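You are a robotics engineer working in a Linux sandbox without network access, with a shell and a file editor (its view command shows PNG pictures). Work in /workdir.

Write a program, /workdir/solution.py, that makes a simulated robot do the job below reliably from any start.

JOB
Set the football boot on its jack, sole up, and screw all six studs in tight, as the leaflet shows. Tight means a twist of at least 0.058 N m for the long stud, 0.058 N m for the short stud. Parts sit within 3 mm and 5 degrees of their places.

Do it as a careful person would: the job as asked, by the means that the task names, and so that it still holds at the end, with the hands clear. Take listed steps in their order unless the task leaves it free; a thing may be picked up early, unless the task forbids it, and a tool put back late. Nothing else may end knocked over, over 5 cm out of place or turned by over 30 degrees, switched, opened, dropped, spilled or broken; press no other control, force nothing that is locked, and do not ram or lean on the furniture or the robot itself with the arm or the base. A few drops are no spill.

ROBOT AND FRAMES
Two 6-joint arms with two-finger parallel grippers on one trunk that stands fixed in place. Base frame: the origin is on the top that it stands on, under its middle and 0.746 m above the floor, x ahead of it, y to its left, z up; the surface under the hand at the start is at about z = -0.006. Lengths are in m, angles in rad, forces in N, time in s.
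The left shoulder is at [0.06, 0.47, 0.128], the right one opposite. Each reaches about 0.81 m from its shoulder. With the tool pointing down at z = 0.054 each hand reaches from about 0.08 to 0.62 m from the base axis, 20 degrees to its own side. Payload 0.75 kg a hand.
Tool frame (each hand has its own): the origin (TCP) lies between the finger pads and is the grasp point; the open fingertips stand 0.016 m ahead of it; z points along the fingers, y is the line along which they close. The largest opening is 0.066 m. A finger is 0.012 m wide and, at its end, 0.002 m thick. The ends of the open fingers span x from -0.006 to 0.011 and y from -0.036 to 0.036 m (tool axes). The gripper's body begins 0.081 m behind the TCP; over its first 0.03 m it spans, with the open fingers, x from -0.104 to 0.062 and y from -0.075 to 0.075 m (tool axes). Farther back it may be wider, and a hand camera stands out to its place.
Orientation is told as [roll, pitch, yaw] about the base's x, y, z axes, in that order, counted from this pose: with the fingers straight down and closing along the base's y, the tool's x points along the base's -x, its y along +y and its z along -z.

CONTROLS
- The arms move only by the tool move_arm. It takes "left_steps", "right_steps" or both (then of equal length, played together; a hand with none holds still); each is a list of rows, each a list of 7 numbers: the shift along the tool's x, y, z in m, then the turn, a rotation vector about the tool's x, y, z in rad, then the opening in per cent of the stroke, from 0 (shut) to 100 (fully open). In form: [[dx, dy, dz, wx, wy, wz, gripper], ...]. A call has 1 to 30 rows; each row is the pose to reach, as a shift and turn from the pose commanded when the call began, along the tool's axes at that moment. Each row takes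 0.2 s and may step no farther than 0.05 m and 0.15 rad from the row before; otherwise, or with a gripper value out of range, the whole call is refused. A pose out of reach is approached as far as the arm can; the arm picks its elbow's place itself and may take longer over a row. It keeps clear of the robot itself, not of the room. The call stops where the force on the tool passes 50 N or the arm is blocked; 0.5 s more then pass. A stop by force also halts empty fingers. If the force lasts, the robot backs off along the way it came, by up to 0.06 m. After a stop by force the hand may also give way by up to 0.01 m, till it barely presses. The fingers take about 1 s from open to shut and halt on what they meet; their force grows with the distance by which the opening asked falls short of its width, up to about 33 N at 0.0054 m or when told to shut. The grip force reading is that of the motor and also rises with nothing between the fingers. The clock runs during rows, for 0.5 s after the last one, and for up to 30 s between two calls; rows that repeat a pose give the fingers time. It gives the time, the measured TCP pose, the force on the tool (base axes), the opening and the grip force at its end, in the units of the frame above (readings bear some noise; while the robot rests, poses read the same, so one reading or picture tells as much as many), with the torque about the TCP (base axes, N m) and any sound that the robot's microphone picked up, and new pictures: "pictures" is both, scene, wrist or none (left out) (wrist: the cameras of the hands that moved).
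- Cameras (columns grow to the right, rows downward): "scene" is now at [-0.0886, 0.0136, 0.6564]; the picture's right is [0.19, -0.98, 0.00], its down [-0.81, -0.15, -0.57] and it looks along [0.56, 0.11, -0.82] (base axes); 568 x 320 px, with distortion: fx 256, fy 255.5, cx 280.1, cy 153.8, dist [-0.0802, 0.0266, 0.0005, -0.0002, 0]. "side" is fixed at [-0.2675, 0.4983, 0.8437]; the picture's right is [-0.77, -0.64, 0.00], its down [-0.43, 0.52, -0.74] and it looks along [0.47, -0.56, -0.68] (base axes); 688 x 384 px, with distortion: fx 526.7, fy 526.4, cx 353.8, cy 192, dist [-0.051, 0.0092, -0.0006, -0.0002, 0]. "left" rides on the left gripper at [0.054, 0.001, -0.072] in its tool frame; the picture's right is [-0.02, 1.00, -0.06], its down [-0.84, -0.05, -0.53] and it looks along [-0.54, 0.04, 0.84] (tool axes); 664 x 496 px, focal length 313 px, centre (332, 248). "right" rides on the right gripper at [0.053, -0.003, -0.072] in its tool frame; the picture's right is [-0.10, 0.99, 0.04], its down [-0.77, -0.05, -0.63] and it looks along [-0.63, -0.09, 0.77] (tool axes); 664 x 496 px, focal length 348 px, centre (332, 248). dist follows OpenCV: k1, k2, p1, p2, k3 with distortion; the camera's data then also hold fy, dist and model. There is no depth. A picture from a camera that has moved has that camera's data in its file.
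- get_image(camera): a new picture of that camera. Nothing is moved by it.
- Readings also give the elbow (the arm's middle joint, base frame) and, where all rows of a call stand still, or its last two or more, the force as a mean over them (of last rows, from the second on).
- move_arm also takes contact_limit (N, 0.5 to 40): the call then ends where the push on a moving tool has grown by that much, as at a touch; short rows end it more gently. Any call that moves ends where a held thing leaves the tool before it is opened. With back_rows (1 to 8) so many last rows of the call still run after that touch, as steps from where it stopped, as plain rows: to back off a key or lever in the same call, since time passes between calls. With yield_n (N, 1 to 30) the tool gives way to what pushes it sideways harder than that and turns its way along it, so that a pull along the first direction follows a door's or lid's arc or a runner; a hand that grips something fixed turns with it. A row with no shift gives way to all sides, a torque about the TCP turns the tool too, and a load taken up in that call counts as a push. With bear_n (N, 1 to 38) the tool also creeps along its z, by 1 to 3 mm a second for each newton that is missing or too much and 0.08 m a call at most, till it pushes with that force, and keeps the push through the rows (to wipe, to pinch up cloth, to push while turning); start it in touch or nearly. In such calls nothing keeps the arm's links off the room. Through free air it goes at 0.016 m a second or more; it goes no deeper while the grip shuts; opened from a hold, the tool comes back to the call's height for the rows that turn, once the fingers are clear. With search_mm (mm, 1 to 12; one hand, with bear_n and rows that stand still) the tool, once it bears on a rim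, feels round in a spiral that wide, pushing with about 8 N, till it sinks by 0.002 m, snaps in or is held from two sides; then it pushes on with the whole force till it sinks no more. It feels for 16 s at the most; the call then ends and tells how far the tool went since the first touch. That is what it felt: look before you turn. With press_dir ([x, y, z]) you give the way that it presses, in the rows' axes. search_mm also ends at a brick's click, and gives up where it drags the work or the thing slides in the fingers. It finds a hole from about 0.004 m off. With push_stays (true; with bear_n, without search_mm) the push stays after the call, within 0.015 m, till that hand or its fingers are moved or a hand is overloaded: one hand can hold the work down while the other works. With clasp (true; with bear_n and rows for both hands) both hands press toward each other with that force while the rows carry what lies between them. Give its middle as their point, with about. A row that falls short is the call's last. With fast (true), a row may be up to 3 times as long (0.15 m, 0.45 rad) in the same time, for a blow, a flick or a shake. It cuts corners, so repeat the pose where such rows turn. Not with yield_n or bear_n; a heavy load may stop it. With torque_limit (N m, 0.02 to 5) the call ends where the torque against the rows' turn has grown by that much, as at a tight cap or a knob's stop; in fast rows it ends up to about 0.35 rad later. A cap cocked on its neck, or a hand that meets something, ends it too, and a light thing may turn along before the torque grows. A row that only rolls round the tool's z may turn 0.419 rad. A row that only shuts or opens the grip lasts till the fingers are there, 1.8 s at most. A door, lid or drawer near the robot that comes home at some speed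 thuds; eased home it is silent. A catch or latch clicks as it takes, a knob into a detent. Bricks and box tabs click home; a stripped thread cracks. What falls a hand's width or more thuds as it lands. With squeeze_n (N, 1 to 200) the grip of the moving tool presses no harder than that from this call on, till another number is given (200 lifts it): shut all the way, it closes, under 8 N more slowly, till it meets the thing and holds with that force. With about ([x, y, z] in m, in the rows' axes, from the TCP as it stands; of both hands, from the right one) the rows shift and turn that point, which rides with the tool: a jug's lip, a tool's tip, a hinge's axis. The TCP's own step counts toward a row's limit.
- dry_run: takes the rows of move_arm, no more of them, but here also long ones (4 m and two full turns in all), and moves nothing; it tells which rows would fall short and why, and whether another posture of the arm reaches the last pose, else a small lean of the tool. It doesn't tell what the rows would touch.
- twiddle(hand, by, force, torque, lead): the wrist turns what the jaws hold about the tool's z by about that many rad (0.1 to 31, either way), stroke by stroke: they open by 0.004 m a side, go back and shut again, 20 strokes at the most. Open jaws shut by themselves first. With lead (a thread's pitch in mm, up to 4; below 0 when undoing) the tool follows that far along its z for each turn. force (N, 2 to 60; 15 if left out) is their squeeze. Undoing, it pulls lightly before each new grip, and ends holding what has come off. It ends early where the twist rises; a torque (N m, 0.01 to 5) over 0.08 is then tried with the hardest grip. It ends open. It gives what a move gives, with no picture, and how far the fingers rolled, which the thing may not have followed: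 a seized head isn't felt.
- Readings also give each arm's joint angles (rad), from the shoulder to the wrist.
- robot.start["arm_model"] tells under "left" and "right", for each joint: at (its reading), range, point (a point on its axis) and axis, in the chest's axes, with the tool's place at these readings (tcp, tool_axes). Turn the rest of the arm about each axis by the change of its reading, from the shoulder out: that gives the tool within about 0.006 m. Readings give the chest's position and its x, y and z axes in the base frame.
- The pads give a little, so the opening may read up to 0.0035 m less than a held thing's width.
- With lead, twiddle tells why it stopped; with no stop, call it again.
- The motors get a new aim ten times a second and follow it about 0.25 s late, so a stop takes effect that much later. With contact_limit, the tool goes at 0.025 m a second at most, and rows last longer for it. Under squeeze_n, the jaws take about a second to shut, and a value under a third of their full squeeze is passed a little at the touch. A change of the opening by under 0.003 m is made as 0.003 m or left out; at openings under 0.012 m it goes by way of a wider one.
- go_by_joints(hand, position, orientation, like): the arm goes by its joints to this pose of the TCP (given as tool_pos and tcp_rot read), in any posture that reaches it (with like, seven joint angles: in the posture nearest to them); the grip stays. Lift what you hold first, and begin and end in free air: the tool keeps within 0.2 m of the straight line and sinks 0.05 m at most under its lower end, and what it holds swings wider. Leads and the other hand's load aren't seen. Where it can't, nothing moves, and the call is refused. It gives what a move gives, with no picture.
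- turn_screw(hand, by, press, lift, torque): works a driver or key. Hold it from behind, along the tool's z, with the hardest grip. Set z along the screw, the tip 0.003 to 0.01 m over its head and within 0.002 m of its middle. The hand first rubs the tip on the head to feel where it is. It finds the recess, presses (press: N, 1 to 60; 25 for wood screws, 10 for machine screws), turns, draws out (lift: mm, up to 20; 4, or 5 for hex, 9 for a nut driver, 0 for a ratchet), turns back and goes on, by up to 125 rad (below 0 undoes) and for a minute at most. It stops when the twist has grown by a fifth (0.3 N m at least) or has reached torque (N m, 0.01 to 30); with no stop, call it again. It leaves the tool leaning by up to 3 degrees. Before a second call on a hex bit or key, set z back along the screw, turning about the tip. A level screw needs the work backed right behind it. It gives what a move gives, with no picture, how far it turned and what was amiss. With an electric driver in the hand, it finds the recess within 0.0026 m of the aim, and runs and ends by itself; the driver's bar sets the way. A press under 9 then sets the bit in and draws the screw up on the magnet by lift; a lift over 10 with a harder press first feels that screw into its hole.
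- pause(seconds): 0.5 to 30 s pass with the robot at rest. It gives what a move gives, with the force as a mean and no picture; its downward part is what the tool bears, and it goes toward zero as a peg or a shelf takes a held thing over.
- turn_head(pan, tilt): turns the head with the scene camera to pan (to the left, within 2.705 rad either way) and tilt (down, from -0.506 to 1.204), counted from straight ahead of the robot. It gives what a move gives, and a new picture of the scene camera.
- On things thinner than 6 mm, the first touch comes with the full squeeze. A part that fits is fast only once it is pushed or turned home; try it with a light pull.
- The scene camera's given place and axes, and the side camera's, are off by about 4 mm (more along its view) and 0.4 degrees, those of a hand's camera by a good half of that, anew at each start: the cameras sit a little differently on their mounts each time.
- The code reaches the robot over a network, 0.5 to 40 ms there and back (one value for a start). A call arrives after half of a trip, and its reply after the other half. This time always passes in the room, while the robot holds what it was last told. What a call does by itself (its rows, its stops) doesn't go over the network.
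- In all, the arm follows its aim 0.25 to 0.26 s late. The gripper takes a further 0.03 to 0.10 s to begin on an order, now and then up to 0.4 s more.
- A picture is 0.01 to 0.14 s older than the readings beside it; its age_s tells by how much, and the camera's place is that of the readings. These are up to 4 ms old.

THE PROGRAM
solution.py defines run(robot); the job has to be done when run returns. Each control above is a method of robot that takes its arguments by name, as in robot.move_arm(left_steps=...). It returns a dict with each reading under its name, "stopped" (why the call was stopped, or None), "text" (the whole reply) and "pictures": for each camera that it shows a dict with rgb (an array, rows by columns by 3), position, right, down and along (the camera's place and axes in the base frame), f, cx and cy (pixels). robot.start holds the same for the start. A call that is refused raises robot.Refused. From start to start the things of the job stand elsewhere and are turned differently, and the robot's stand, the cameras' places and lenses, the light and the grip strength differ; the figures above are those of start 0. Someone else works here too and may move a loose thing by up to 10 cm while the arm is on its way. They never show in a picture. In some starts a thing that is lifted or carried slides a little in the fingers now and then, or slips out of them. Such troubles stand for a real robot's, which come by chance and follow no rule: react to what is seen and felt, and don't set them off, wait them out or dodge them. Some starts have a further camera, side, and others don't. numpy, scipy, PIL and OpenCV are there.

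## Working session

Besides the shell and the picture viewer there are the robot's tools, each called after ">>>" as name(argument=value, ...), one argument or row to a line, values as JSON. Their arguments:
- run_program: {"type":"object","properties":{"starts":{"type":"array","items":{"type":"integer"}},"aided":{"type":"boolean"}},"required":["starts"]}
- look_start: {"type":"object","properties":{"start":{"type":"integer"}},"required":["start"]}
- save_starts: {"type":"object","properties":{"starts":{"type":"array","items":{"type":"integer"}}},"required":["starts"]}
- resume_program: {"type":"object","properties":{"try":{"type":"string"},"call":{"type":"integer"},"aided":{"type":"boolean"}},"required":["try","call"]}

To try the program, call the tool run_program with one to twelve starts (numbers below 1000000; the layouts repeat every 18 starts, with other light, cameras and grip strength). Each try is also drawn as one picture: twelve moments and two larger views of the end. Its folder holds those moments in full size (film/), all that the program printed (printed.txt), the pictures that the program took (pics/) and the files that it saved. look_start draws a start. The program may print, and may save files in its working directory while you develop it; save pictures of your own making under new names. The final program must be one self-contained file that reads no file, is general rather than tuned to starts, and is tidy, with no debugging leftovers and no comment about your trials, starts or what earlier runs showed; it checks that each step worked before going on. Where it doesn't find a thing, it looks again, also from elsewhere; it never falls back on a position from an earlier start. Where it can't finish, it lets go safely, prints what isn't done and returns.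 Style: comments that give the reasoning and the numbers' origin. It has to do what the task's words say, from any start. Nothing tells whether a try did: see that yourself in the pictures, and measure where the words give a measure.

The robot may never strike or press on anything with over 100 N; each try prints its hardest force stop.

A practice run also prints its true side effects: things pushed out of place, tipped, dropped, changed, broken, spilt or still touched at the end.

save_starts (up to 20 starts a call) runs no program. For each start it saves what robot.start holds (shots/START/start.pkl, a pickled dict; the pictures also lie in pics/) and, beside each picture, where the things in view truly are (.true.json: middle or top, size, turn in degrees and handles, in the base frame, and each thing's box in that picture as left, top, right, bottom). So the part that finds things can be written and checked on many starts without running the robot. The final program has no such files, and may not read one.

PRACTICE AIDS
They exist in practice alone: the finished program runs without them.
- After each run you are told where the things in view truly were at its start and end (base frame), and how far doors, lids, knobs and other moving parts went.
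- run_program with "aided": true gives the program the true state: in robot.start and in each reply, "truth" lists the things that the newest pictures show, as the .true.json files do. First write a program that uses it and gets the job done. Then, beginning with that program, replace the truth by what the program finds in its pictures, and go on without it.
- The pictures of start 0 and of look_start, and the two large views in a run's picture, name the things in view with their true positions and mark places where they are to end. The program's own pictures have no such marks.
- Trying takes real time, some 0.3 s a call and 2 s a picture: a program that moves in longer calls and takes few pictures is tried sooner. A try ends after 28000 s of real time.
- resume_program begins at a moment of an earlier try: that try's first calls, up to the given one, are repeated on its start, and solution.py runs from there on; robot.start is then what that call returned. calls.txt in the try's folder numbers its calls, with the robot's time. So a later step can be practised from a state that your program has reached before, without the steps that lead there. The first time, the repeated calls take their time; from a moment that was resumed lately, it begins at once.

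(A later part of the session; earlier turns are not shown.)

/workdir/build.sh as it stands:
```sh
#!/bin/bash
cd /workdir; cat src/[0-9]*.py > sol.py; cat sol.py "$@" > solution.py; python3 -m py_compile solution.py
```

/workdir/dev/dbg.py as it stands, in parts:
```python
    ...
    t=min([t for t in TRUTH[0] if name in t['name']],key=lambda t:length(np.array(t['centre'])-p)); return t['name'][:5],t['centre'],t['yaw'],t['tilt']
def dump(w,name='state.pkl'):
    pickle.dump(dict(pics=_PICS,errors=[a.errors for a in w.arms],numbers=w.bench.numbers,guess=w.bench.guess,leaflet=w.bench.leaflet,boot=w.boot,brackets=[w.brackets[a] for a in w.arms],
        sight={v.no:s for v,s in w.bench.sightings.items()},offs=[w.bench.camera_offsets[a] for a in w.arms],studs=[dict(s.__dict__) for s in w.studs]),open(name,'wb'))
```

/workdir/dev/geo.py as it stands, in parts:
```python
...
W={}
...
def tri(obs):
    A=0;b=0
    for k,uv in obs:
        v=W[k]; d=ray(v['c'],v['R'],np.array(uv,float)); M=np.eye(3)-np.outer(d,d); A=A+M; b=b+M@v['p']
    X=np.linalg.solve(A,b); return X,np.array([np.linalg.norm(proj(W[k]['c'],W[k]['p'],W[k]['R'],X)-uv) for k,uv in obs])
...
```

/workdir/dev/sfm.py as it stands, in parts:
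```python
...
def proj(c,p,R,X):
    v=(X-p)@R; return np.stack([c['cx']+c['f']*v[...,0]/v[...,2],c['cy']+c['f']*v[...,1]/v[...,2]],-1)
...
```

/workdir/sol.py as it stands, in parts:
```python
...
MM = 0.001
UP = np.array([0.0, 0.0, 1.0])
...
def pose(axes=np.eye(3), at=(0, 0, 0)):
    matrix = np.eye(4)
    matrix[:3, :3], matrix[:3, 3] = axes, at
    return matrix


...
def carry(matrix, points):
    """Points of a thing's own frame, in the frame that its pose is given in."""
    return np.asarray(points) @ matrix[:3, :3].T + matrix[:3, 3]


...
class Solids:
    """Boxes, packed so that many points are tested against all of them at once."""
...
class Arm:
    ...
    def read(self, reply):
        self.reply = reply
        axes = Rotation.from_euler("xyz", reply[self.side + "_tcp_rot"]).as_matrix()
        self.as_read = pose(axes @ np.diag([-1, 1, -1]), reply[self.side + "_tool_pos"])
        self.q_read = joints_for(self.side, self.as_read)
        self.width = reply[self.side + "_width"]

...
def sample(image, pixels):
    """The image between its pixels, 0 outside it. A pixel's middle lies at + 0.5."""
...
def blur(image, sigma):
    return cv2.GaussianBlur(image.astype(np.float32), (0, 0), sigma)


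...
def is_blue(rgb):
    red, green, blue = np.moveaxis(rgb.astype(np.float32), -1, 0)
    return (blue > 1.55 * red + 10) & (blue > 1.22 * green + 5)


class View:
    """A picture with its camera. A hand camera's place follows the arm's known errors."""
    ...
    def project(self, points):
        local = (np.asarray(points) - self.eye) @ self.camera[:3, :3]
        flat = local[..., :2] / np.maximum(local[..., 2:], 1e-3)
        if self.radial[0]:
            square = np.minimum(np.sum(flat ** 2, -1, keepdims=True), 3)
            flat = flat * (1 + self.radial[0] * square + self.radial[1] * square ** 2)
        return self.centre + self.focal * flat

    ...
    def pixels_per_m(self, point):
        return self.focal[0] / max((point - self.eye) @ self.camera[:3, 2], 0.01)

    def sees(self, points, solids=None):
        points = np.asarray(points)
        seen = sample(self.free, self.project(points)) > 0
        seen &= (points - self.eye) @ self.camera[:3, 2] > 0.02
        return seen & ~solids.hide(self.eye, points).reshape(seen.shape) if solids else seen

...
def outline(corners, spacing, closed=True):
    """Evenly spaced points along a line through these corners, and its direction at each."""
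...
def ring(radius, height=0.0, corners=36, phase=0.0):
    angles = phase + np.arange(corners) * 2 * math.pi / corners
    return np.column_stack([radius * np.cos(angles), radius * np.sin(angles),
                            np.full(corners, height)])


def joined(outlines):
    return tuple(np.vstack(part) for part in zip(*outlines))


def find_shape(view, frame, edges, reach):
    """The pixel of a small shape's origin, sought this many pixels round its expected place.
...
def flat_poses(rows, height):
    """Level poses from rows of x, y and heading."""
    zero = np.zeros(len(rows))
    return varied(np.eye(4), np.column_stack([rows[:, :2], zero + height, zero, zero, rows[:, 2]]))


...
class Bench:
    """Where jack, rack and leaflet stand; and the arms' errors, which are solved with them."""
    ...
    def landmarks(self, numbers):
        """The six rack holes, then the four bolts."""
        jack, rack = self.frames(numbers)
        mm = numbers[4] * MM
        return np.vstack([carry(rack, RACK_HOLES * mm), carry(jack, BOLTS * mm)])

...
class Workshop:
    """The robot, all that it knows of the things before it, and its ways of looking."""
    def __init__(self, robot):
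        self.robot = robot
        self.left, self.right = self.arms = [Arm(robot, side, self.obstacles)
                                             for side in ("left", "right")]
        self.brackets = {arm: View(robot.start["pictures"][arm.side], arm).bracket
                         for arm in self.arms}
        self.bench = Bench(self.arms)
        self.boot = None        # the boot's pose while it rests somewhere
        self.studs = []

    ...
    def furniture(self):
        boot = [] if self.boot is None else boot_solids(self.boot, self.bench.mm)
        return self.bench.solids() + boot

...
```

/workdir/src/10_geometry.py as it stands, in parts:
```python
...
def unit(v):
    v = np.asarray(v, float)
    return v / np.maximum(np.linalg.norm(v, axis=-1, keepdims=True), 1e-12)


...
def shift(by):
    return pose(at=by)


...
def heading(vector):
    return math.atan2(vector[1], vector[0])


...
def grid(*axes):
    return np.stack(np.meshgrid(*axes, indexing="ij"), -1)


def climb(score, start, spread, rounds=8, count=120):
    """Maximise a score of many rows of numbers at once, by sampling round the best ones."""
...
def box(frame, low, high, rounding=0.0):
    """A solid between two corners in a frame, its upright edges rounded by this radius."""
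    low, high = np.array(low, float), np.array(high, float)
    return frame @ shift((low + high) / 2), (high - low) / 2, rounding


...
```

View /workdir/dev/v.png

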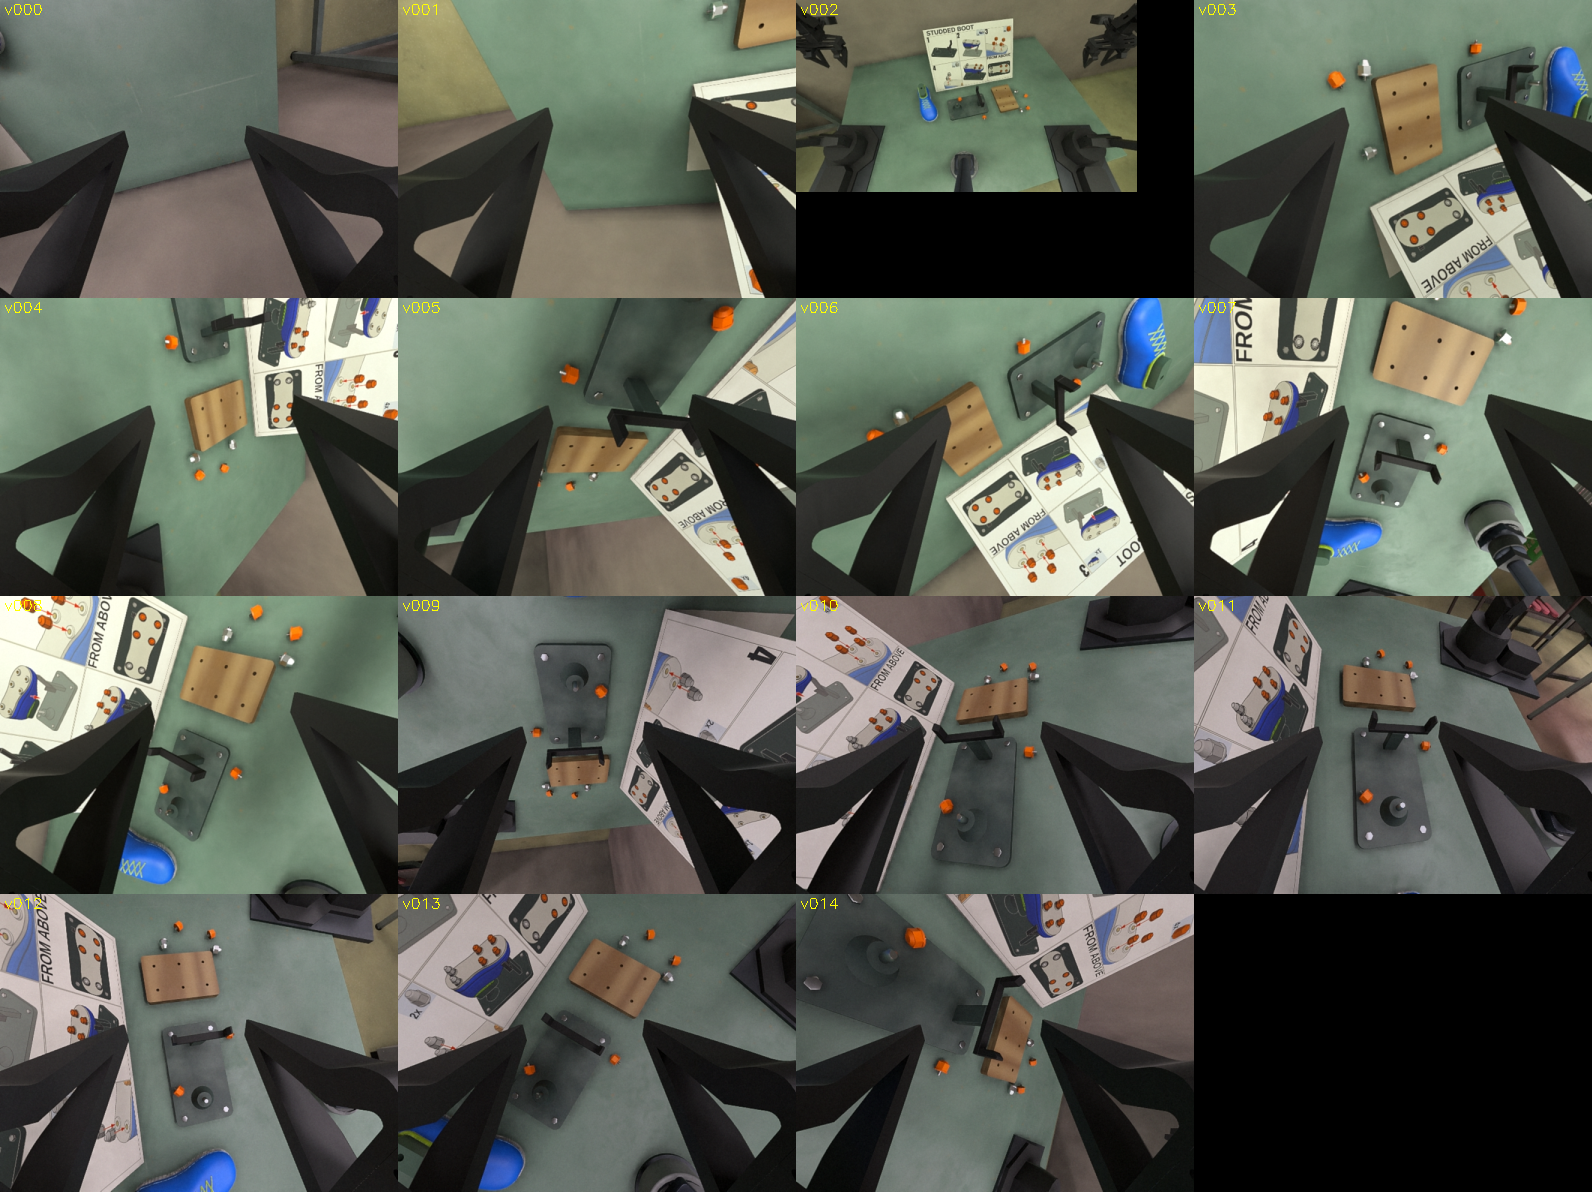

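View /workdir/start0/pics/000_side.png

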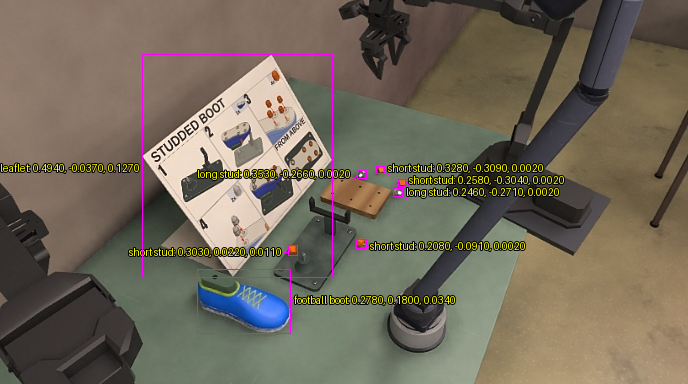

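```bash
cd /workdir && cat dev/geo.py dev/g2.py && cat runs/007_start0/log.txt && sed -n 1,12p runs/007_start0/calls.txt | cut -c1-200 && nproc && free -g
```

```text
import sys,os; sys.path.insert(0,'dev')
from fit1 import *
if not os.path.exists('dev/cal0.pkl'):
    V=load(0); r,D,X,E=fit(V,['off','comp','eye'],False); pickle.dump((D,X),open('dev/cal0.pkl','wb'))
D,XL=pickle.load(open('dev/cal0.pkl','rb'))
def view(n,r,c):
    Rt=rpy2R(r[n+'_tcp_rot']); p=np.array(r[n+'_tool_pos']); q=ik(n,p,Rt); d=D[n]
    P,R=fk(n,q+d['off']+d['comp']*grav(n,q))
    return dict(c=c,p=P+R@(Rt.T@(c['position']-p)+d['eye'][:3]),R=R@rv(d['eye'][3:])@Rt.T@camR(c),tp=P,tR=R,w=r[n+'_width'])
W={}
for (n,r,im),k in zip(pickle.load(open('runs/002_start0/log.pkl','rb')),(2,4,7,9,13,15,17,21,23,27)): W[k]=view(n,r,im['pictures'][n])
for (n,r,c,_,_),k in zip(pickle.load(open('runs/005_start0/log.pkl','rb')),(65,68,70,72,75,77,80,82,86,88,90,92,95,99,102,106,109,112,115,117,121,123)): W[k]=view(n,r,c)
def tri(obs):
    A=0;b=0
    for k,uv in obs:
        v=W[k]; d=ray(v['c'],v['R'],np.array(uv,float)); M=np.eye(3)-np.outer(d,d); A=A+M; b=b+M@v['p']
    X=np.linalg.solve(A,b); return X,np.array([np.linalg.norm(proj(W[k]['c'],W[k]['p'],W[k]['R'],X)-uv) for k,uv in obs])
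def ortho(v,o,ex,ey,xr,yr,s=4,grid=10):
    xs=np.arange(xr[0],xr[1],1/s); ys=np.arange(yr[1],yr[0],-1/s); gx,gy=np.meshgrid(xs,ys)
    P=np.asarray(o)+gx[...,None]*np.asarray(ex)/1e3+gy[...,None]*np.asarray(ey)/1e3; uv=proj(v['c'],v['p'],v['R'],P).astype(np.float32)-.5
    im=cv2.remap(v['c']['rgb'][...,::-1].copy(),uv[...,0],uv[...,1],cv2.INTER_CUBIC); im=(255*(im/255.)**0.65).astype(np.uint8)
    for x in range(int(np.ceil(xr[0]/grid))*grid,xr[1],grid):
        for y in range(int(np.ceil(yr[0]/grid))*grid,yr[1],grid): cv2.drawMarker(im,(int((x-xr[0])*s),int((yr[1]-y)*s)),(0,255,255) if x and y else (0,0,255),0,3)
        if x%(2*grid)==0: cv2.putText(im,str(x),(int((x-xr[0])*s)-8,10),0,0.35,(255,255,255))
    for y in range(int(np.ceil(yr[0]/grid))*grid,yr[1],grid): cv2.putText(im,str(y),(0,int((yr[1]-y)*s)+3),0,0.35,(255,255,255))
    return im
def tile(ims,cols,out='dev/v.png'):
    h=max(i.shape[0] for i in ims); w=max(i.shape[1] for i in ims); M=np.zeros(((len(ims)+cols-1)//cols*h,cols*w,3),np.uint8)
    for k,i in enumerate(ims): M[k//cols*h:k//cols*h+i.shape[0],k%cols*w:k%cols*w+i.shape[1]]=i
    cv2.imwrite(out,M)
from geo import *
log=pickle.load(open('runs/005_start0/log.pkl','rb'))
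def tool(n,r):
    q=ik(n,np.array(r[n+'_tool_pos']),rpy2R(r[n+'_tcp_rot'])); return fk(n,q+D[n]['off']+D[n]['comp']*grav(n,q))
p,R=tool('right',log[13][1]); a=ortho(W[99],p,R[:,0],R[:,2],(-50,50),(-100,30),s=4)
p,R=tool('right',log[14][1]); b=ortho(W[102],p,R[:,1],R[:,2],(-50,50),(-100,30),s=4); print(log[14][1]['right_width'])
ims=[a,b]
for k,sg in((86,1),(86,-1)):
    v=W[k]; p,R=v['tp'],v['tR']; print(v['w']); ims.append(ortho(v,p+sg*R[:,1]*v['w']/2,R[:,0],R[:,2],(-25,25),(-35,30),s=8,grid=5))
for k,c,yaw in((68,[0.258,-0.304,0.0014],-148),(70,[0.246,-0.271,0.0014],-180),(82,[0.258,-0.304,0.0014],-148),(72,[0.246,-0.271,0.0014],-180)):
    a=np.radians(yaw); ey=np.array([np.cos(a),np.sin(a),0]); ims.append(ortho(W[k],c,np.cross(ey,[0,0,1]),ey,(-14,14),(-18,18),s=14,grid=5)); print((W[k]['p']-c)@np.cross(ey,[0,0,1]),(W[k]['p']-c)@ey,W[k]['p'][2])
tile(ims,4); print([W[k]['w'] for k in(86,88,90,92,95)])
  33   65 miss 0.16832498654326855 [  262.63   -13.08    -5.5  -1321.41   997.17   190.49     1.31     5.88] [  264.37   -17.76    -5.   -1358.07   980.     180.59     0.       0.  ]
  33   65 leaflet [497.55 -38.73  -5.  ] -76.69841852886891
  33   65 left [ -5.55  -1.16  -0.12  32.17  33.58 -47.27 -23.24 -12.4    0.21   1.09  -2.7   -4.31  -2.81   3.74] [0.14 0.23 0.11]
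  33   65 right [ 33.87  -0.34   7.57 -64.86 -19.59 -96.96   5.64  -7.04  -0.25   0.84  -1.5    1.38   5.41   1.96] [0.26 0.07 0.17]
  33   65 [[0, 1, 2, 3, 4, 5, 9], [0, 1, 2, 3, 4, 5, 9], [0, 1, 2, 3, 4, 5], [0, 1, 2, 4, 5, 9], [0, 1, 2, 3, 4, 5, 6, 8, 9], [0, 1, 2, 3, 4, 5, 9], [0, 1, 3, 4, 5, 6], [0, 1, 2, 3, 4, 5, 6, 7], [0, 1, 2, 3, 4, 5, 6, 7, 9], [0, 1, 2, 3, 4, 5, 6, 7], [0, 1, 2, 3, 4, 5, 6], [0, 1, 2, 3, 4, 5, 6]]
1 1.6 s move_arm
2 3.3 s move_arm
3 4.5 s turn_head
4 7.4 s move_arm
5 7.4 s get_image
6 14.3 s move_arm
7 17.6 s move_arm
8 17.6 s get_image
9 24.4 s move_arm
10 29.6 s move_arm
11 29.6 s get_image
12 32.9 s move_arm
2
               total        used        free      shared  buff/cache   available
Mem:               3           0           3           0           0           3
Swap:              0           0           0
```

```bash
cd /workdir && cat > dev/off.py <<'EOF'
# offline: rebuild a Workshop and its views from a run directory
import sys,pickle,os; sys.path.insert(0,'/workdir')
from sol import *
import sol
np.set_printoptions(precision=2,suppress=True,linewidth=200)
class FakeRobot:
    def __init__(s,start): s.start=start
def load(run,name='state.pkl'):
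    d='/workdir/runs/'+run; S=pickle.load(open(d+'/'+name,'rb'))
    w=Workshop(FakeRobot(pickle.load(open('/workdir/shots/0/start.pkl','rb'))))
    for a,e,b,o in zip(w.arms,S['errors'],S['brackets'],S['offs']): a.errors=e; w.brackets[a]=b; w.bench.camera_offsets[a]=o
    w.bench.numbers,w.bench.guess,w.bench.leaflet,w.boot=S['numbers'],S['guess'],S['leaflet'],S['boot']
    V=[]
    for k,p in enumerate(S['pics']):
        arm=p['side'] and getattr(w,p['side'])
        if arm: arm.read(p['reply'])
        f=d+'/v%03d.png'%k
        v=View(dict(p['pic'],rgb=cv2.imread(f)[...,::-1]),arm); v.no=k; v.truth=p['truth']; v.call=p['call']; v.note=p.get('note'); V.append(v)
    w.bench.sightings={V[k]:s for k,s in S['sight'].items() if k<len(V)}
    return w,V,S
def ortho(v,o,ex,ey,xr,yr,s=4,grid=10,gamma=0.65):
    xs=np.arange(xr[0],xr[1],1/s); ys=np.arange(yr[1],yr[0],-1/s); gx,gy=np.meshgrid(xs,ys)
    P=np.asarray(o)+gx[...,None]*np.asarray(ex)/1e3+gy[...,None]*np.asarray(ey)/1e3; uv=v.project(P).astype(np.float32)-.5
    im=cv2.remap(v.rgb[...,::-1].copy(),uv[...,0],uv[...,1],cv2.INTER_CUBIC); im=(255*(im/255.)**gamma).astype(np.uint8)
    for x in range(int(np.ceil(xr[0]/grid))*grid,xr[1],grid):
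        for y in range(int(np.ceil(yr[0]/grid))*grid,yr[1],grid): cv2.drawMarker(im,(int((x-xr[0])*s),int((yr[1]-y)*s)),(0,255,255) if x and y else (0,0,255),0,3)
        if x%(2*grid)==0: cv2.putText(im,str(x),(int((x-xr[0])*s)-8,10),0,0.35,(255,255,255))
    for y in range(int(np.ceil(yr[0]/grid))*grid,yr[1],grid): cv2.putText(im,str(y),(0,int((yr[1]-y)*s)+3),0,0.35,(255,255,255))
    return im
def tile(ims,cols,out='/workdir/dev/v.png'):
    if os.path.exists(out): os.remove(out)
    h=max(i.shape[0] for i in ims); w=max(i.shape[1] for i in ims); M=np.zeros(((len(ims)+cols-1)//cols*h,cols*w,3),np.uint8)
    for k,i in enumerate(ims): M[k//cols*h:k//cols*h+i.shape[0],k%cols*w:k%cols*w+i.shape[1]]=i
    cv2.imwrite(out,M)
def crop(v,p,half=None,size=240,pts=(),label='',gamma=0.7):
    c=v.project(p); half=half or max(12,0.02*v.pixels_per_m(p)); s=size/2/half
    g=(np.arange(size)+.5)/s-half; uv=(np.stack(np.meshgrid(g,g),-1)+c-.5).astype(np.float32)
    im=cv2.remap(v.rgb[...,::-1].copy(),uv,None,cv2.INTER_CUBIC); im=(255*(im/255.)**gamma).astype(np.uint8)
    for P,col in zip(pts,((255,0,255),(0,255,255),(255,255,0))):
        for u in (v.project(P).reshape(-1,2)-c+half)*s:
            if np.abs(u).max()<5000: cv2.circle(im,(int(u[0]),int(u[1])),0 if len(P)>30 else 2,col,-1)
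    cv2.putText(im,'%s %s'%(v.no,label),(2,11),0,0.4,(0,255,255)); return im
EOF
cat > /tmp/a.py <<'EOF'
import sys; sys.path.insert(0,'/workdir/dev')
from off import *
w,V,S=load('007_start0'); b=w.bench
ims=[]
for v in V[3:]:
    for k,p in enumerate(b.landmarks(b.numbers)[6:]):
        if v.sees(p):
            e=outline(ring(5.3, corners=6, phase=math.pi / 2)*b.mm,0.7*MM)
            px,fit=find_shape(v,pose(b.jack[:3,:3],p),e,3)
            ims.append(crop(v,p,0.012*v.pixels_per_m(p),160,[carry(pose(b.jack[:3,:3],p),e[0])],'%d %.2f %d'%(k+6,fit,v.sees(p + ring(5, 0.5, 6) * MM, Solids(w.furniture())).all())))
tile(ims,9)
EOF
python3 /tmp/a.py
```

```text
(no output)
```

View /workdir/dev/v.png

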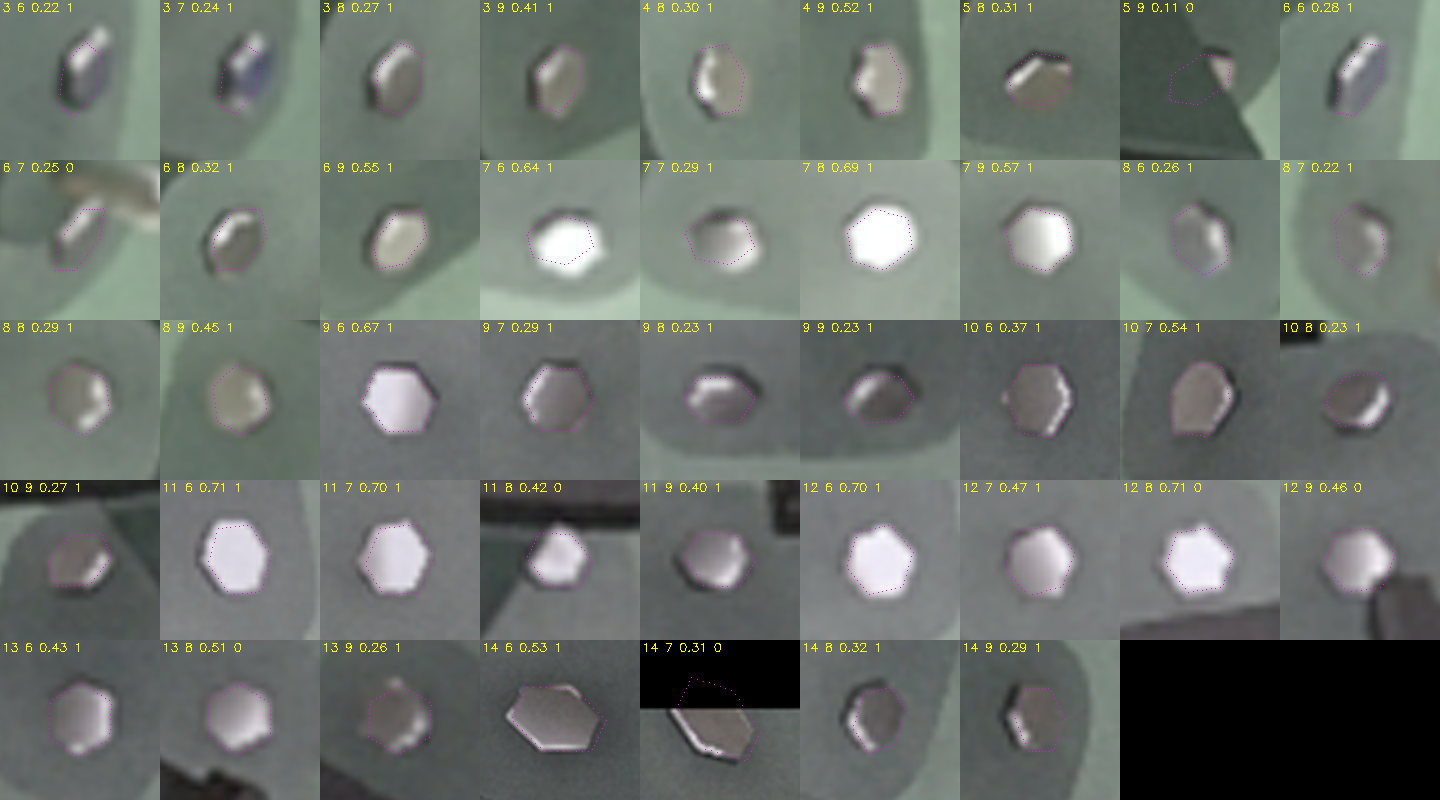

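```bash
cd /workdir && cat > /tmp/a.py <<'EOF'
import sys; sys.path.insert(0,'/workdir/dev')
from geo import *
ims=[]
c=np.array([.278,.18,.034])
for k,v in W.items():
    rgb=v['c']['rgb'].astype(float); m=(rgb[...,2]>1.55*rgb[...,0]+10)&(rgb[...,2]>1.22*rgb[...,1]+5)
    uv=proj(v['c'],v['p'],v['R'],c)
    if 0<uv[0]<664 and 0<uv[1]<496 and m[int(uv[1])-20:int(uv[1])+20,int(uv[0])-20:int(uv[0])+20].sum()>100:
        im=v['c']['rgb'][...,::-1].copy(); cv2.putText(im,str(k),(4,20),0,0.7,(0,255,255),2); ims.append(cv2.resize(im,None,fx=.7,fy=.7))
tile(ims,3)
EOF
rm -f dev/v.png; python3 /tmp/a.py
```

```text
(no output)
```

View /workdir/dev/v.png

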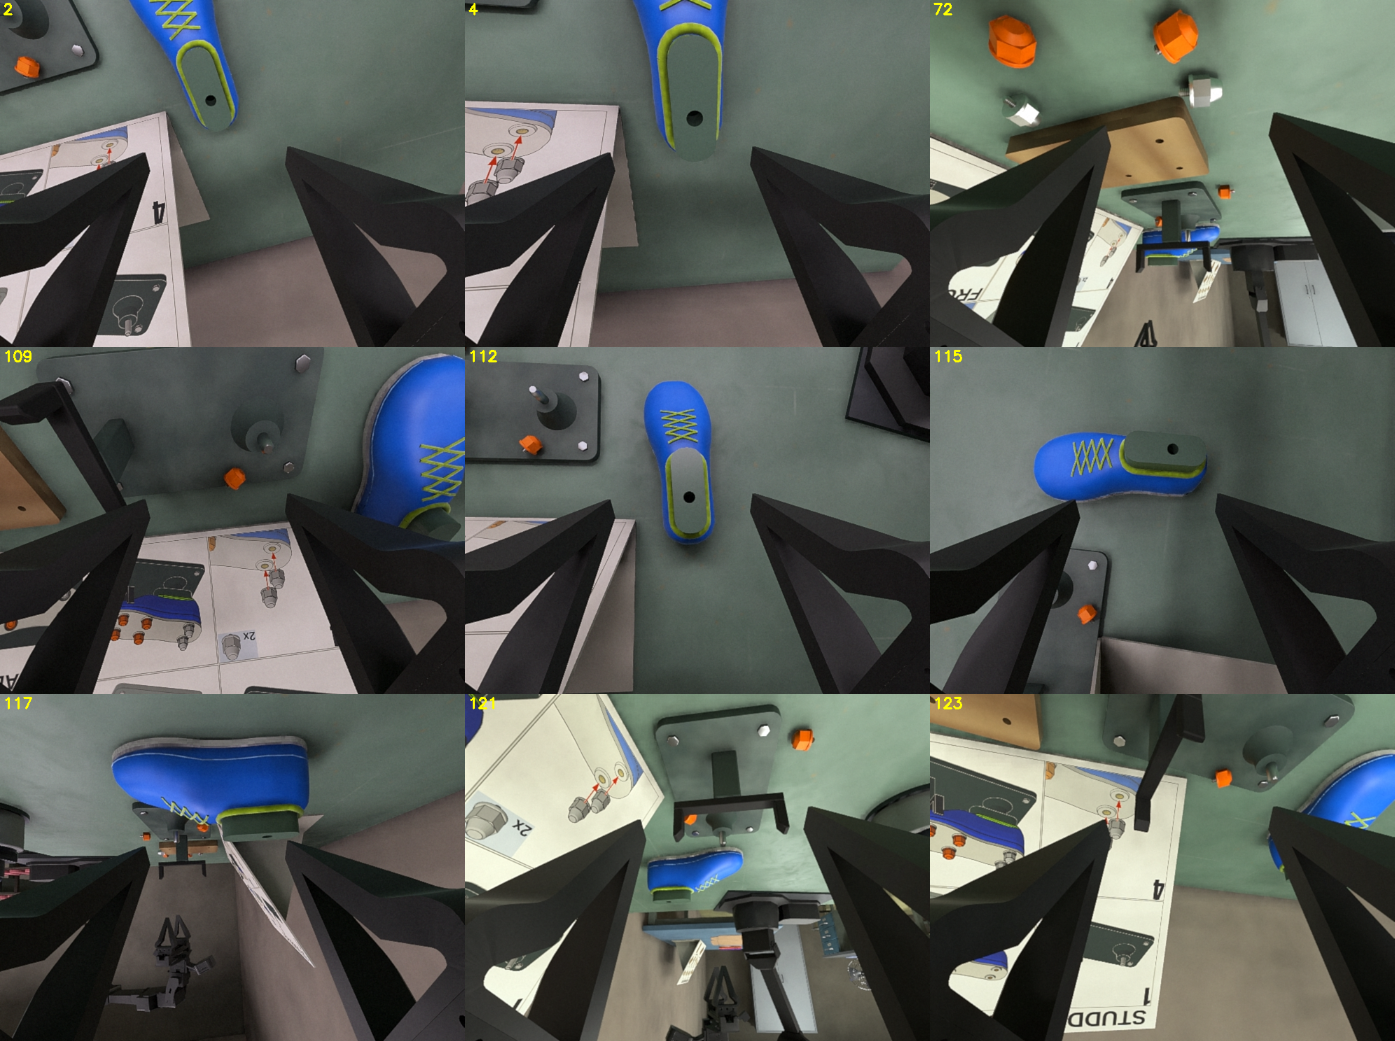

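```bash
cd /workdir && cat > /tmp/a.py <<'EOF'
import sys; sys.path.insert(0,'/workdir/dev')
from geo import *
X,e=tri([(2,(210/.7,100/.7)),(4,((695-465)/.7,118/.7)),(112,((689-465)/.7,(497-347)/.7)),(115,((1173-930)/.7,(449-347)/.7))]); print(X,e)
a=np.radians(-162); ex=np.array([np.cos(a),np.sin(a),0]); ez=np.array([0,0,1.]); ey=np.cross(ez,ex); o=X*[1,1,0]+[0,0,-.006]
ims=[ortho(W[117],o,ex,ez,(-60,150),(-15,95),s=4),ortho(W[112],o+.012*ez,ex,ey,(-60,150),(-55,55),s=4),ortho(W[112],o+.062*ez,ex,ey,(-60,150),(-55,55),s=4),ortho(W[115],o+.012*ez,ex,ey,(-60,150),(-55,55),s=4)]
for k in (117,112,115): print(np.array([ex,ey,ez])@(W[k]['p']-o))
ims+=[ortho(W[117],o-.026*ey,ex,ez,(-60,150),(-15,95),s=4),ortho(W[121],o,ex,ez,(-60,150),(-15,95),s=4)]
tile(ims,2)
EOF
rm -f dev/v.png; python3 /tmp/a.py
```

```text
[0.32 0.2  0.07] [1.19 2.88 0.8  1.7 ]
[ 0.04 -0.2   0.13]
[-0.02  0.    0.26]
[0.03 0.07 0.26]
```

View /workdir/dev/v.png

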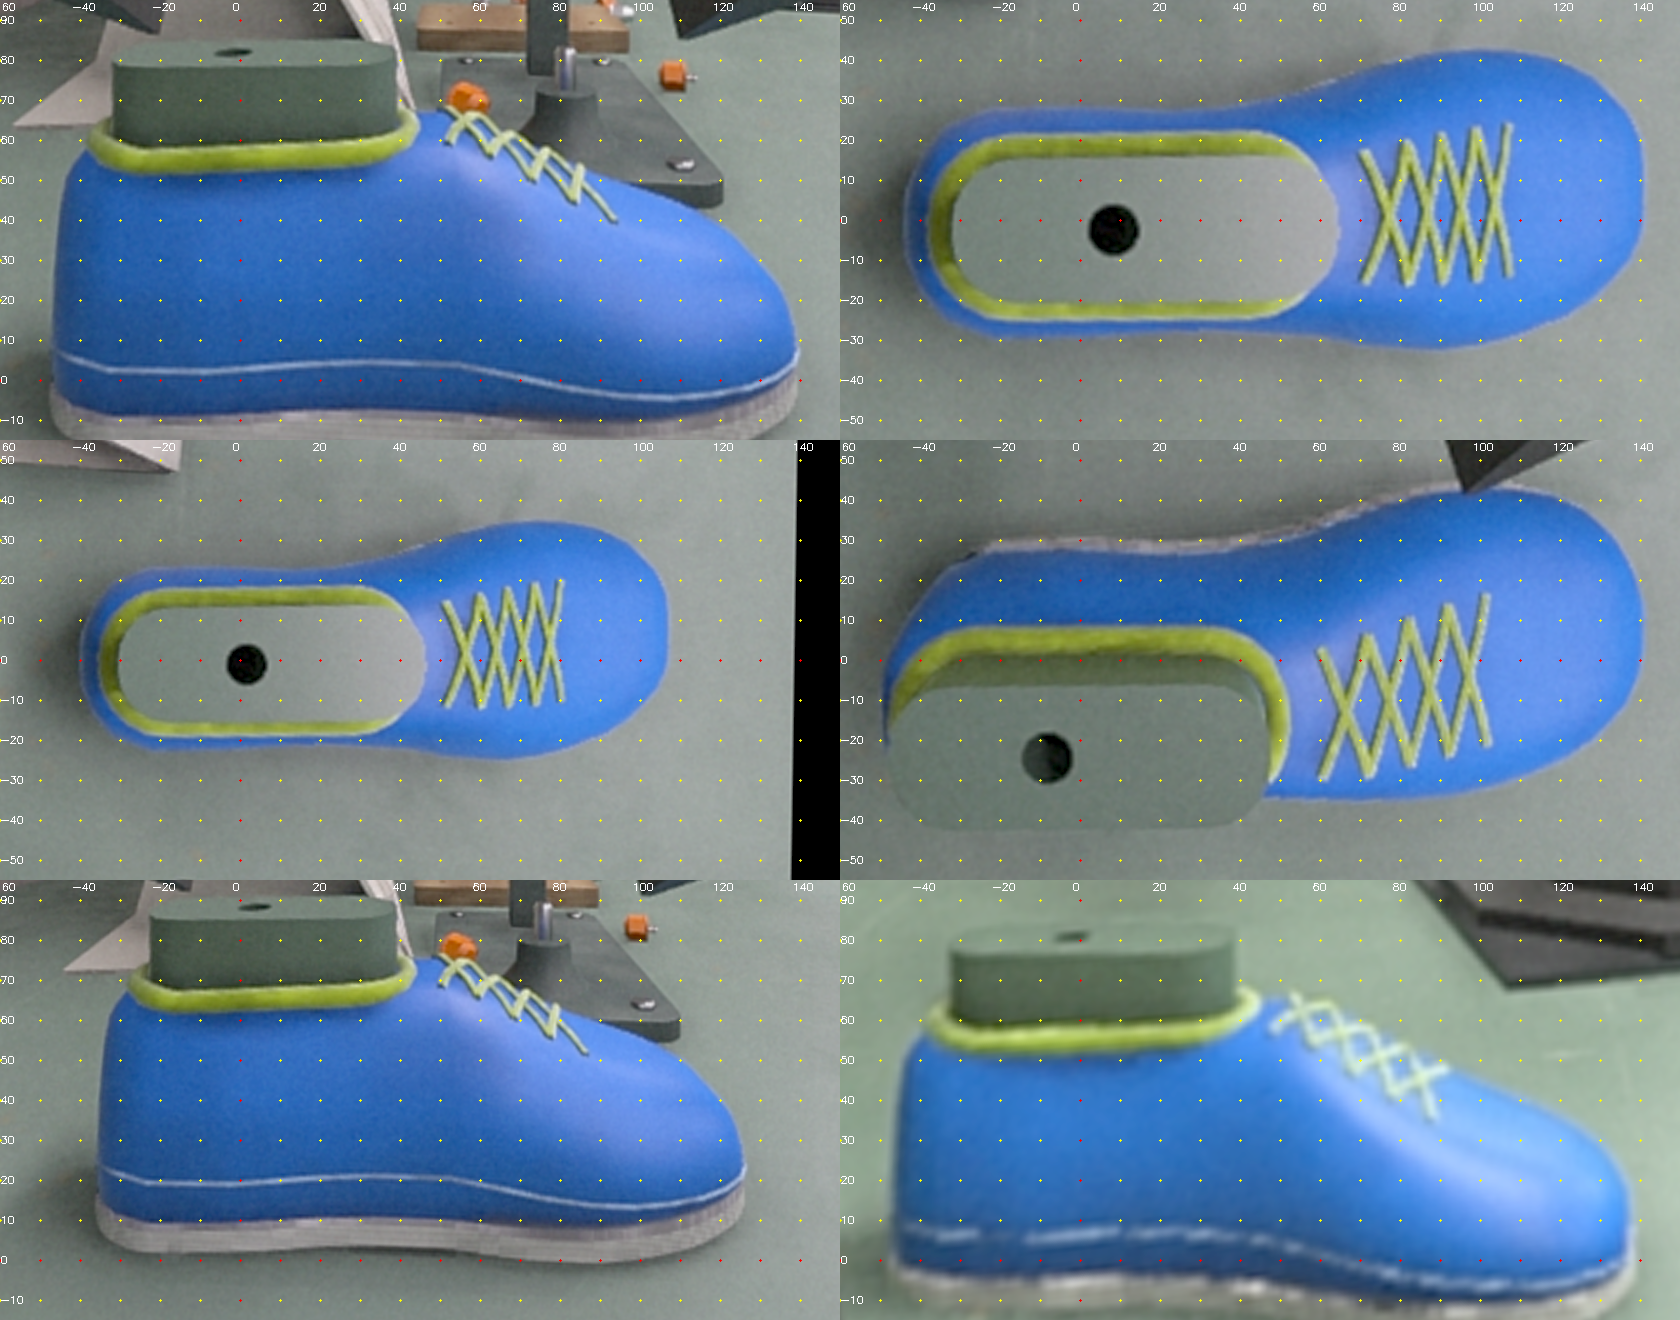

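```bash
cd /workdir && cat > src/50_boot.py <<'EOF'
# ----------------------------------------------------------------- the boot
# Its frame: under the last's pin hole, on the plane that it stands on; x toward the toe.

# Cuts across the blue upper: x, y of the middle, half width, top.
UPPER = np.array([(-44, 0, 5, 40), (-40, 0, 14, 54), (-30, 0, 24, 60), (-15, 0, 27.5, 61),
                  (0, 0, 27.5, 61), (18, 0, 27, 62), (36, 0, 27, 63), (55, 1.5, 30, 59),
                  (75, 4, 35, 50), (95, 5.5, 37, 42), (112, 6.5, 34.5, 36), (126, 7, 27, 29),
                  (135, 7, 18, 20), (139, 7, 7, 13)])
WELT, LAST_TOP = 9.0, 80.0


def boot_skin():
    """Points on the boot, their outward normals, and which of them are blue."""
    angles = np.linspace(0.02, math.pi - 0.02, 17)
    reach = (np.abs(np.cos(angles)) ** 2.8 + np.sin(angles) ** 2.8) ** (-1 / 2.8)   # a squarish arch
    x, middle, half, top = UPPER.T[:, :, None]
    upper = np.stack([x + 0 * angles, middle + half * reach * np.cos(angles),
                      WELT + (top - WELT) * reach * np.sin(angles)], -1)
    normals = unit(np.cross(np.gradient(upper, axis=1), np.gradient(upper, axis=0)))
    blue = (upper[..., 2] < 53) | (upper[..., 0] > 48)
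    parts = [(upper[blue], normals[blue])]
    parts += [(np.array([(x, middle + side * half, 2)]), -UP[None])
              for x, middle, half, _ in UPPER[1:-1] for side in (-0.8, 0, 0.8)]
    parts += [(np.array([(x, 13 * side, 80 - 8 * abs(side))]), np.array([(0, side, 1 - abs(side))]))
              for x in (-20, -8, 4, 16, 28) for side in (-1, 0, 1)]
    points, normals = joined(parts)
    return points, normals, np.arange(len(points)) < blue.sum()


SKIN = boot_skin()


def boot_solids(frame, mm):
    parts = [((-46, -28, 0), (62, 28, 50), 24), ((-42, -22, 0), (60, 22, 64), 20),
             ((-31, -13.5, 0), (41, 13.5, LAST_TOP), 13), ((52, -33, 0), (140, 44, 28), 34),
             ((40, -24, 0), (118, 33, 42), 24), ((40, -20, 0), (88, 25, 54), 18)]
    return [box(frame, np.array(low) * mm, np.array(high) * mm, rounding * mm)
            for low, high, rounding in parts]


def boot_balls(mm):
    last = [(x, 0, LAST_TOP - 3) for x in (-28, 38)]
    points = np.vstack([SKIN[0][SKIN[2]][::2], SKIN[0][~SKIN[2]], last])
    return np.column_stack([points, np.full(len(points), 3)]) * mm


def blue_depth(view):
    """How many pixels each pixel lies inside the blue; negative outside, 0 behind the fingers."""
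    blue = is_blue(blur(view.rgb, 0.7)).astype(np.uint8)
    blue = ndimage.binary_fill_holes(cv2.morphologyEx(blue, cv2.MORPH_CLOSE, np.ones((3, 3))))
    hidden = view.free == 0
    return (ndimage.distance_transform_edt(blue | hidden)
            - ndimage.distance_transform_edt(~blue & ~hidden)).astype(np.float32) * view.free


def boot_match(views, depths, poses, mm, blunt):
    """For each pose, about 0 to 1: blue where the upper shows, none on sole, last and around.

    `blunt` is the miss, in m, beyond which a point counts as simply wrong.
    """
    points, normals, blue = SKIN
    axes, at = poses[:, :3, :3].transpose(0, 2, 1), poses[:, None, :3, 3]
    places, outward = points * mm @ axes + at, normals @ axes
    total = 0
    for view, depth in zip(views, depths):
        facing = np.sum(unit(view.eye - places) * outward, -1)
        size = blunt * view.pixels_per_m(at.mean((0, 1)))
        on = np.clip(sample(depth, view.project(places)) / size, -1, 1)
        beside = np.clip(sample(depth, view.project(places + 2 * MM * outward)) / size, 0, 1)
        worth = np.where(blue, np.minimum(on, 0.25), -np.maximum(on, 0)) * (facing > 0)
        total += (worth - beside * (np.abs(facing) < 0.15)).sum(1)
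    return total / (0.25 * 0.6 * blue.sum() * len(views))


def find_standing_boot(views, bench):
    """The pose of a boot that stands on the table, and how well it fits."""
    depths = [blue_depth(view) for view in views]

    def score(rows, blunt):
        poses = flat_poses(rows, bench.table) @ shift([-0.045, 0, 0])
        return boot_match(views, depths, poses, bench.mm, blunt)

    places = grid(np.arange(0, 0.6, 0.012), np.arange(-0.45, 0.5, 0.012), [0.03]).reshape(-1, 3)
    inside = sum(np.minimum(sample(depth, view.project(places)), 9)
                 for view, depth in zip(views, depths))
    rows = np.array([(x, y, way) for x, y, _ in places[np.argsort(-inside)[:40]]
                     for way in np.arange(0, 2 * math.pi, 0.3)])
    starts = rows[np.argsort(-score(rows, 0.02))[:4]]
    best, fit = max((climb(lambda rows: score(rows, 0.005), start, [0.008, 0.008, 0.15], 8, 60)
                     for start in starts), key=lambda result: result[1])
    return flat_poses(best[None], bench.table)[0] @ shift([-0.045, 0, 0]), fit


EOF
./build.sh && cat > /tmp/a.py <<'EOF'
import sys,json,time; sys.path.insert(0,'/workdir/dev')
from off import *
ims=[]
for s in range(18):
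    st=pickle.load(open(f'/workdir/shots/{s}/start.pkl','rb')); T=json.load(open(f'/workdir/shots/{s}/pics/000_scene.true.json'))['things']
    v=View(st['pictures']['scene']); v.no=s; b=Bench([]); b.numbers=np.array([.27,0,-.005,-1.5,.98,.19,0,0])
    t0=time.time(); P,fit=find_standing_boot([v],b); t=[t for t in T if 'boot' in t['name']]
    print(s,'%.2f %.1fs'%(fit,time.time()-t0), t and ((carry(P,np.array([47.3,5.5,40])*b.mm)-t[0]['centre'])*1e3, round((np.degrees(heading(P[:3,0]))-t[0]['yaw']+180)%360-180,1)))
for r in ('007_start0','007_start3','007_start5'):
    w,V,S=load(r); t=[t for v in V for t in v.truth if 'boot' in t['name']][0]
    for vs in (V[2:3],V[9:],V[3:9]):
        P,fit=find_standing_boot(vs,w.bench); print(r,'%.2f'%fit,(carry(P,np.array([47.3,5.5,40])*w.bench.mm)-t['centre'])*1e3, round((np.degrees(heading(P[:3,0]))-t['yaw']+180)%360-180,1))
EOF
python3 /tmp/a.py
```

```text
0 0.58 0.1s (array([8.52, 1.04, 0.2 ]), np.float64(-1.1))
1 0.51 0.1s (array([-0.55, -1.35,  6.2 ]), np.float64(0.9))
2 0.80 0.1s (array([ 4.37,  1.76, -0.8 ]), np.float64(0.9))
3 0.51 0.1s (array([13.86,  9.5 , -0.8 ]), np.float64(-0.5))
4 0.83 0.1s (array([ 1.77, -7.18, -3.8 ]), np.float64(2.9))
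5 0.95 0.1s (array([-3.91,  3.74, -5.8 ]), np.float64(-2.3))
6 0.38 0.1s (array([ 6.31, -1.25,  5.2 ]), np.float64(0.7))
7 0.54 0.1s (array([ 4.24, -4.86,  2.2 ]), np.float64(-2.0))
8 0.78 0.1s (array([ 3.59,  2.61, -2.8 ]), np.float64(0.1))
9 0.81 0.1s (array([ 4.38, -1.54, -4.8 ]), np.float64(1.6))
10 0.76 0.1s (array([ 3.37, -4.27,  1.2 ]), np.float64(-0.0))
11 -0.18 0.1s (array([ 6.62, 12.58,  4.2 ]), np.float64(2.9))
12 0.58 0.1s (array([10.34,  2.93,  0.2 ]), np.float64(-1.3))
13 0.08 0.1s (array([2.76, 2.14, 0.2 ]), np.float64(-0.4))
14 0.88 0.1s (array([ 6.14, -0.36, -0.8 ]), np.float64(-0.5))
15 0.64 0.1s (array([ 2.43,  2.87, -3.8 ]), np.float64(-0.6))
16 0.53 0.1s (array([ 6.7 ,  2.12, -1.8 ]), np.float64(0.1))
17 0.67 0.1s (array([-1.69,  7.48,  1.2 ]), np.float64(-0.5))
007_start0 0.64 [6.24 0.   0.39] -0.4
007_start0 0.17 [-6.9   4.15  0.39] -0.1
007_start0 0.36 [-9.13  7.92  0.39] 4.8
007_start3 0.51 [13.62 10.5  -0.36] -0.8
007_start3 0.19 [ 4.49  0.21 -0.36] -0.4
007_start3 0.22 [ 2.8   5.14 -0.36] 2.4
007_start5 0.81 [-5.23  1.23 -0.11] 0.2
007_start5 0.14 [ 2.75  3.05 -0.11] 0.2
007_start5 0.29 [ 5.15 10.9  -0.11] 12.4
```

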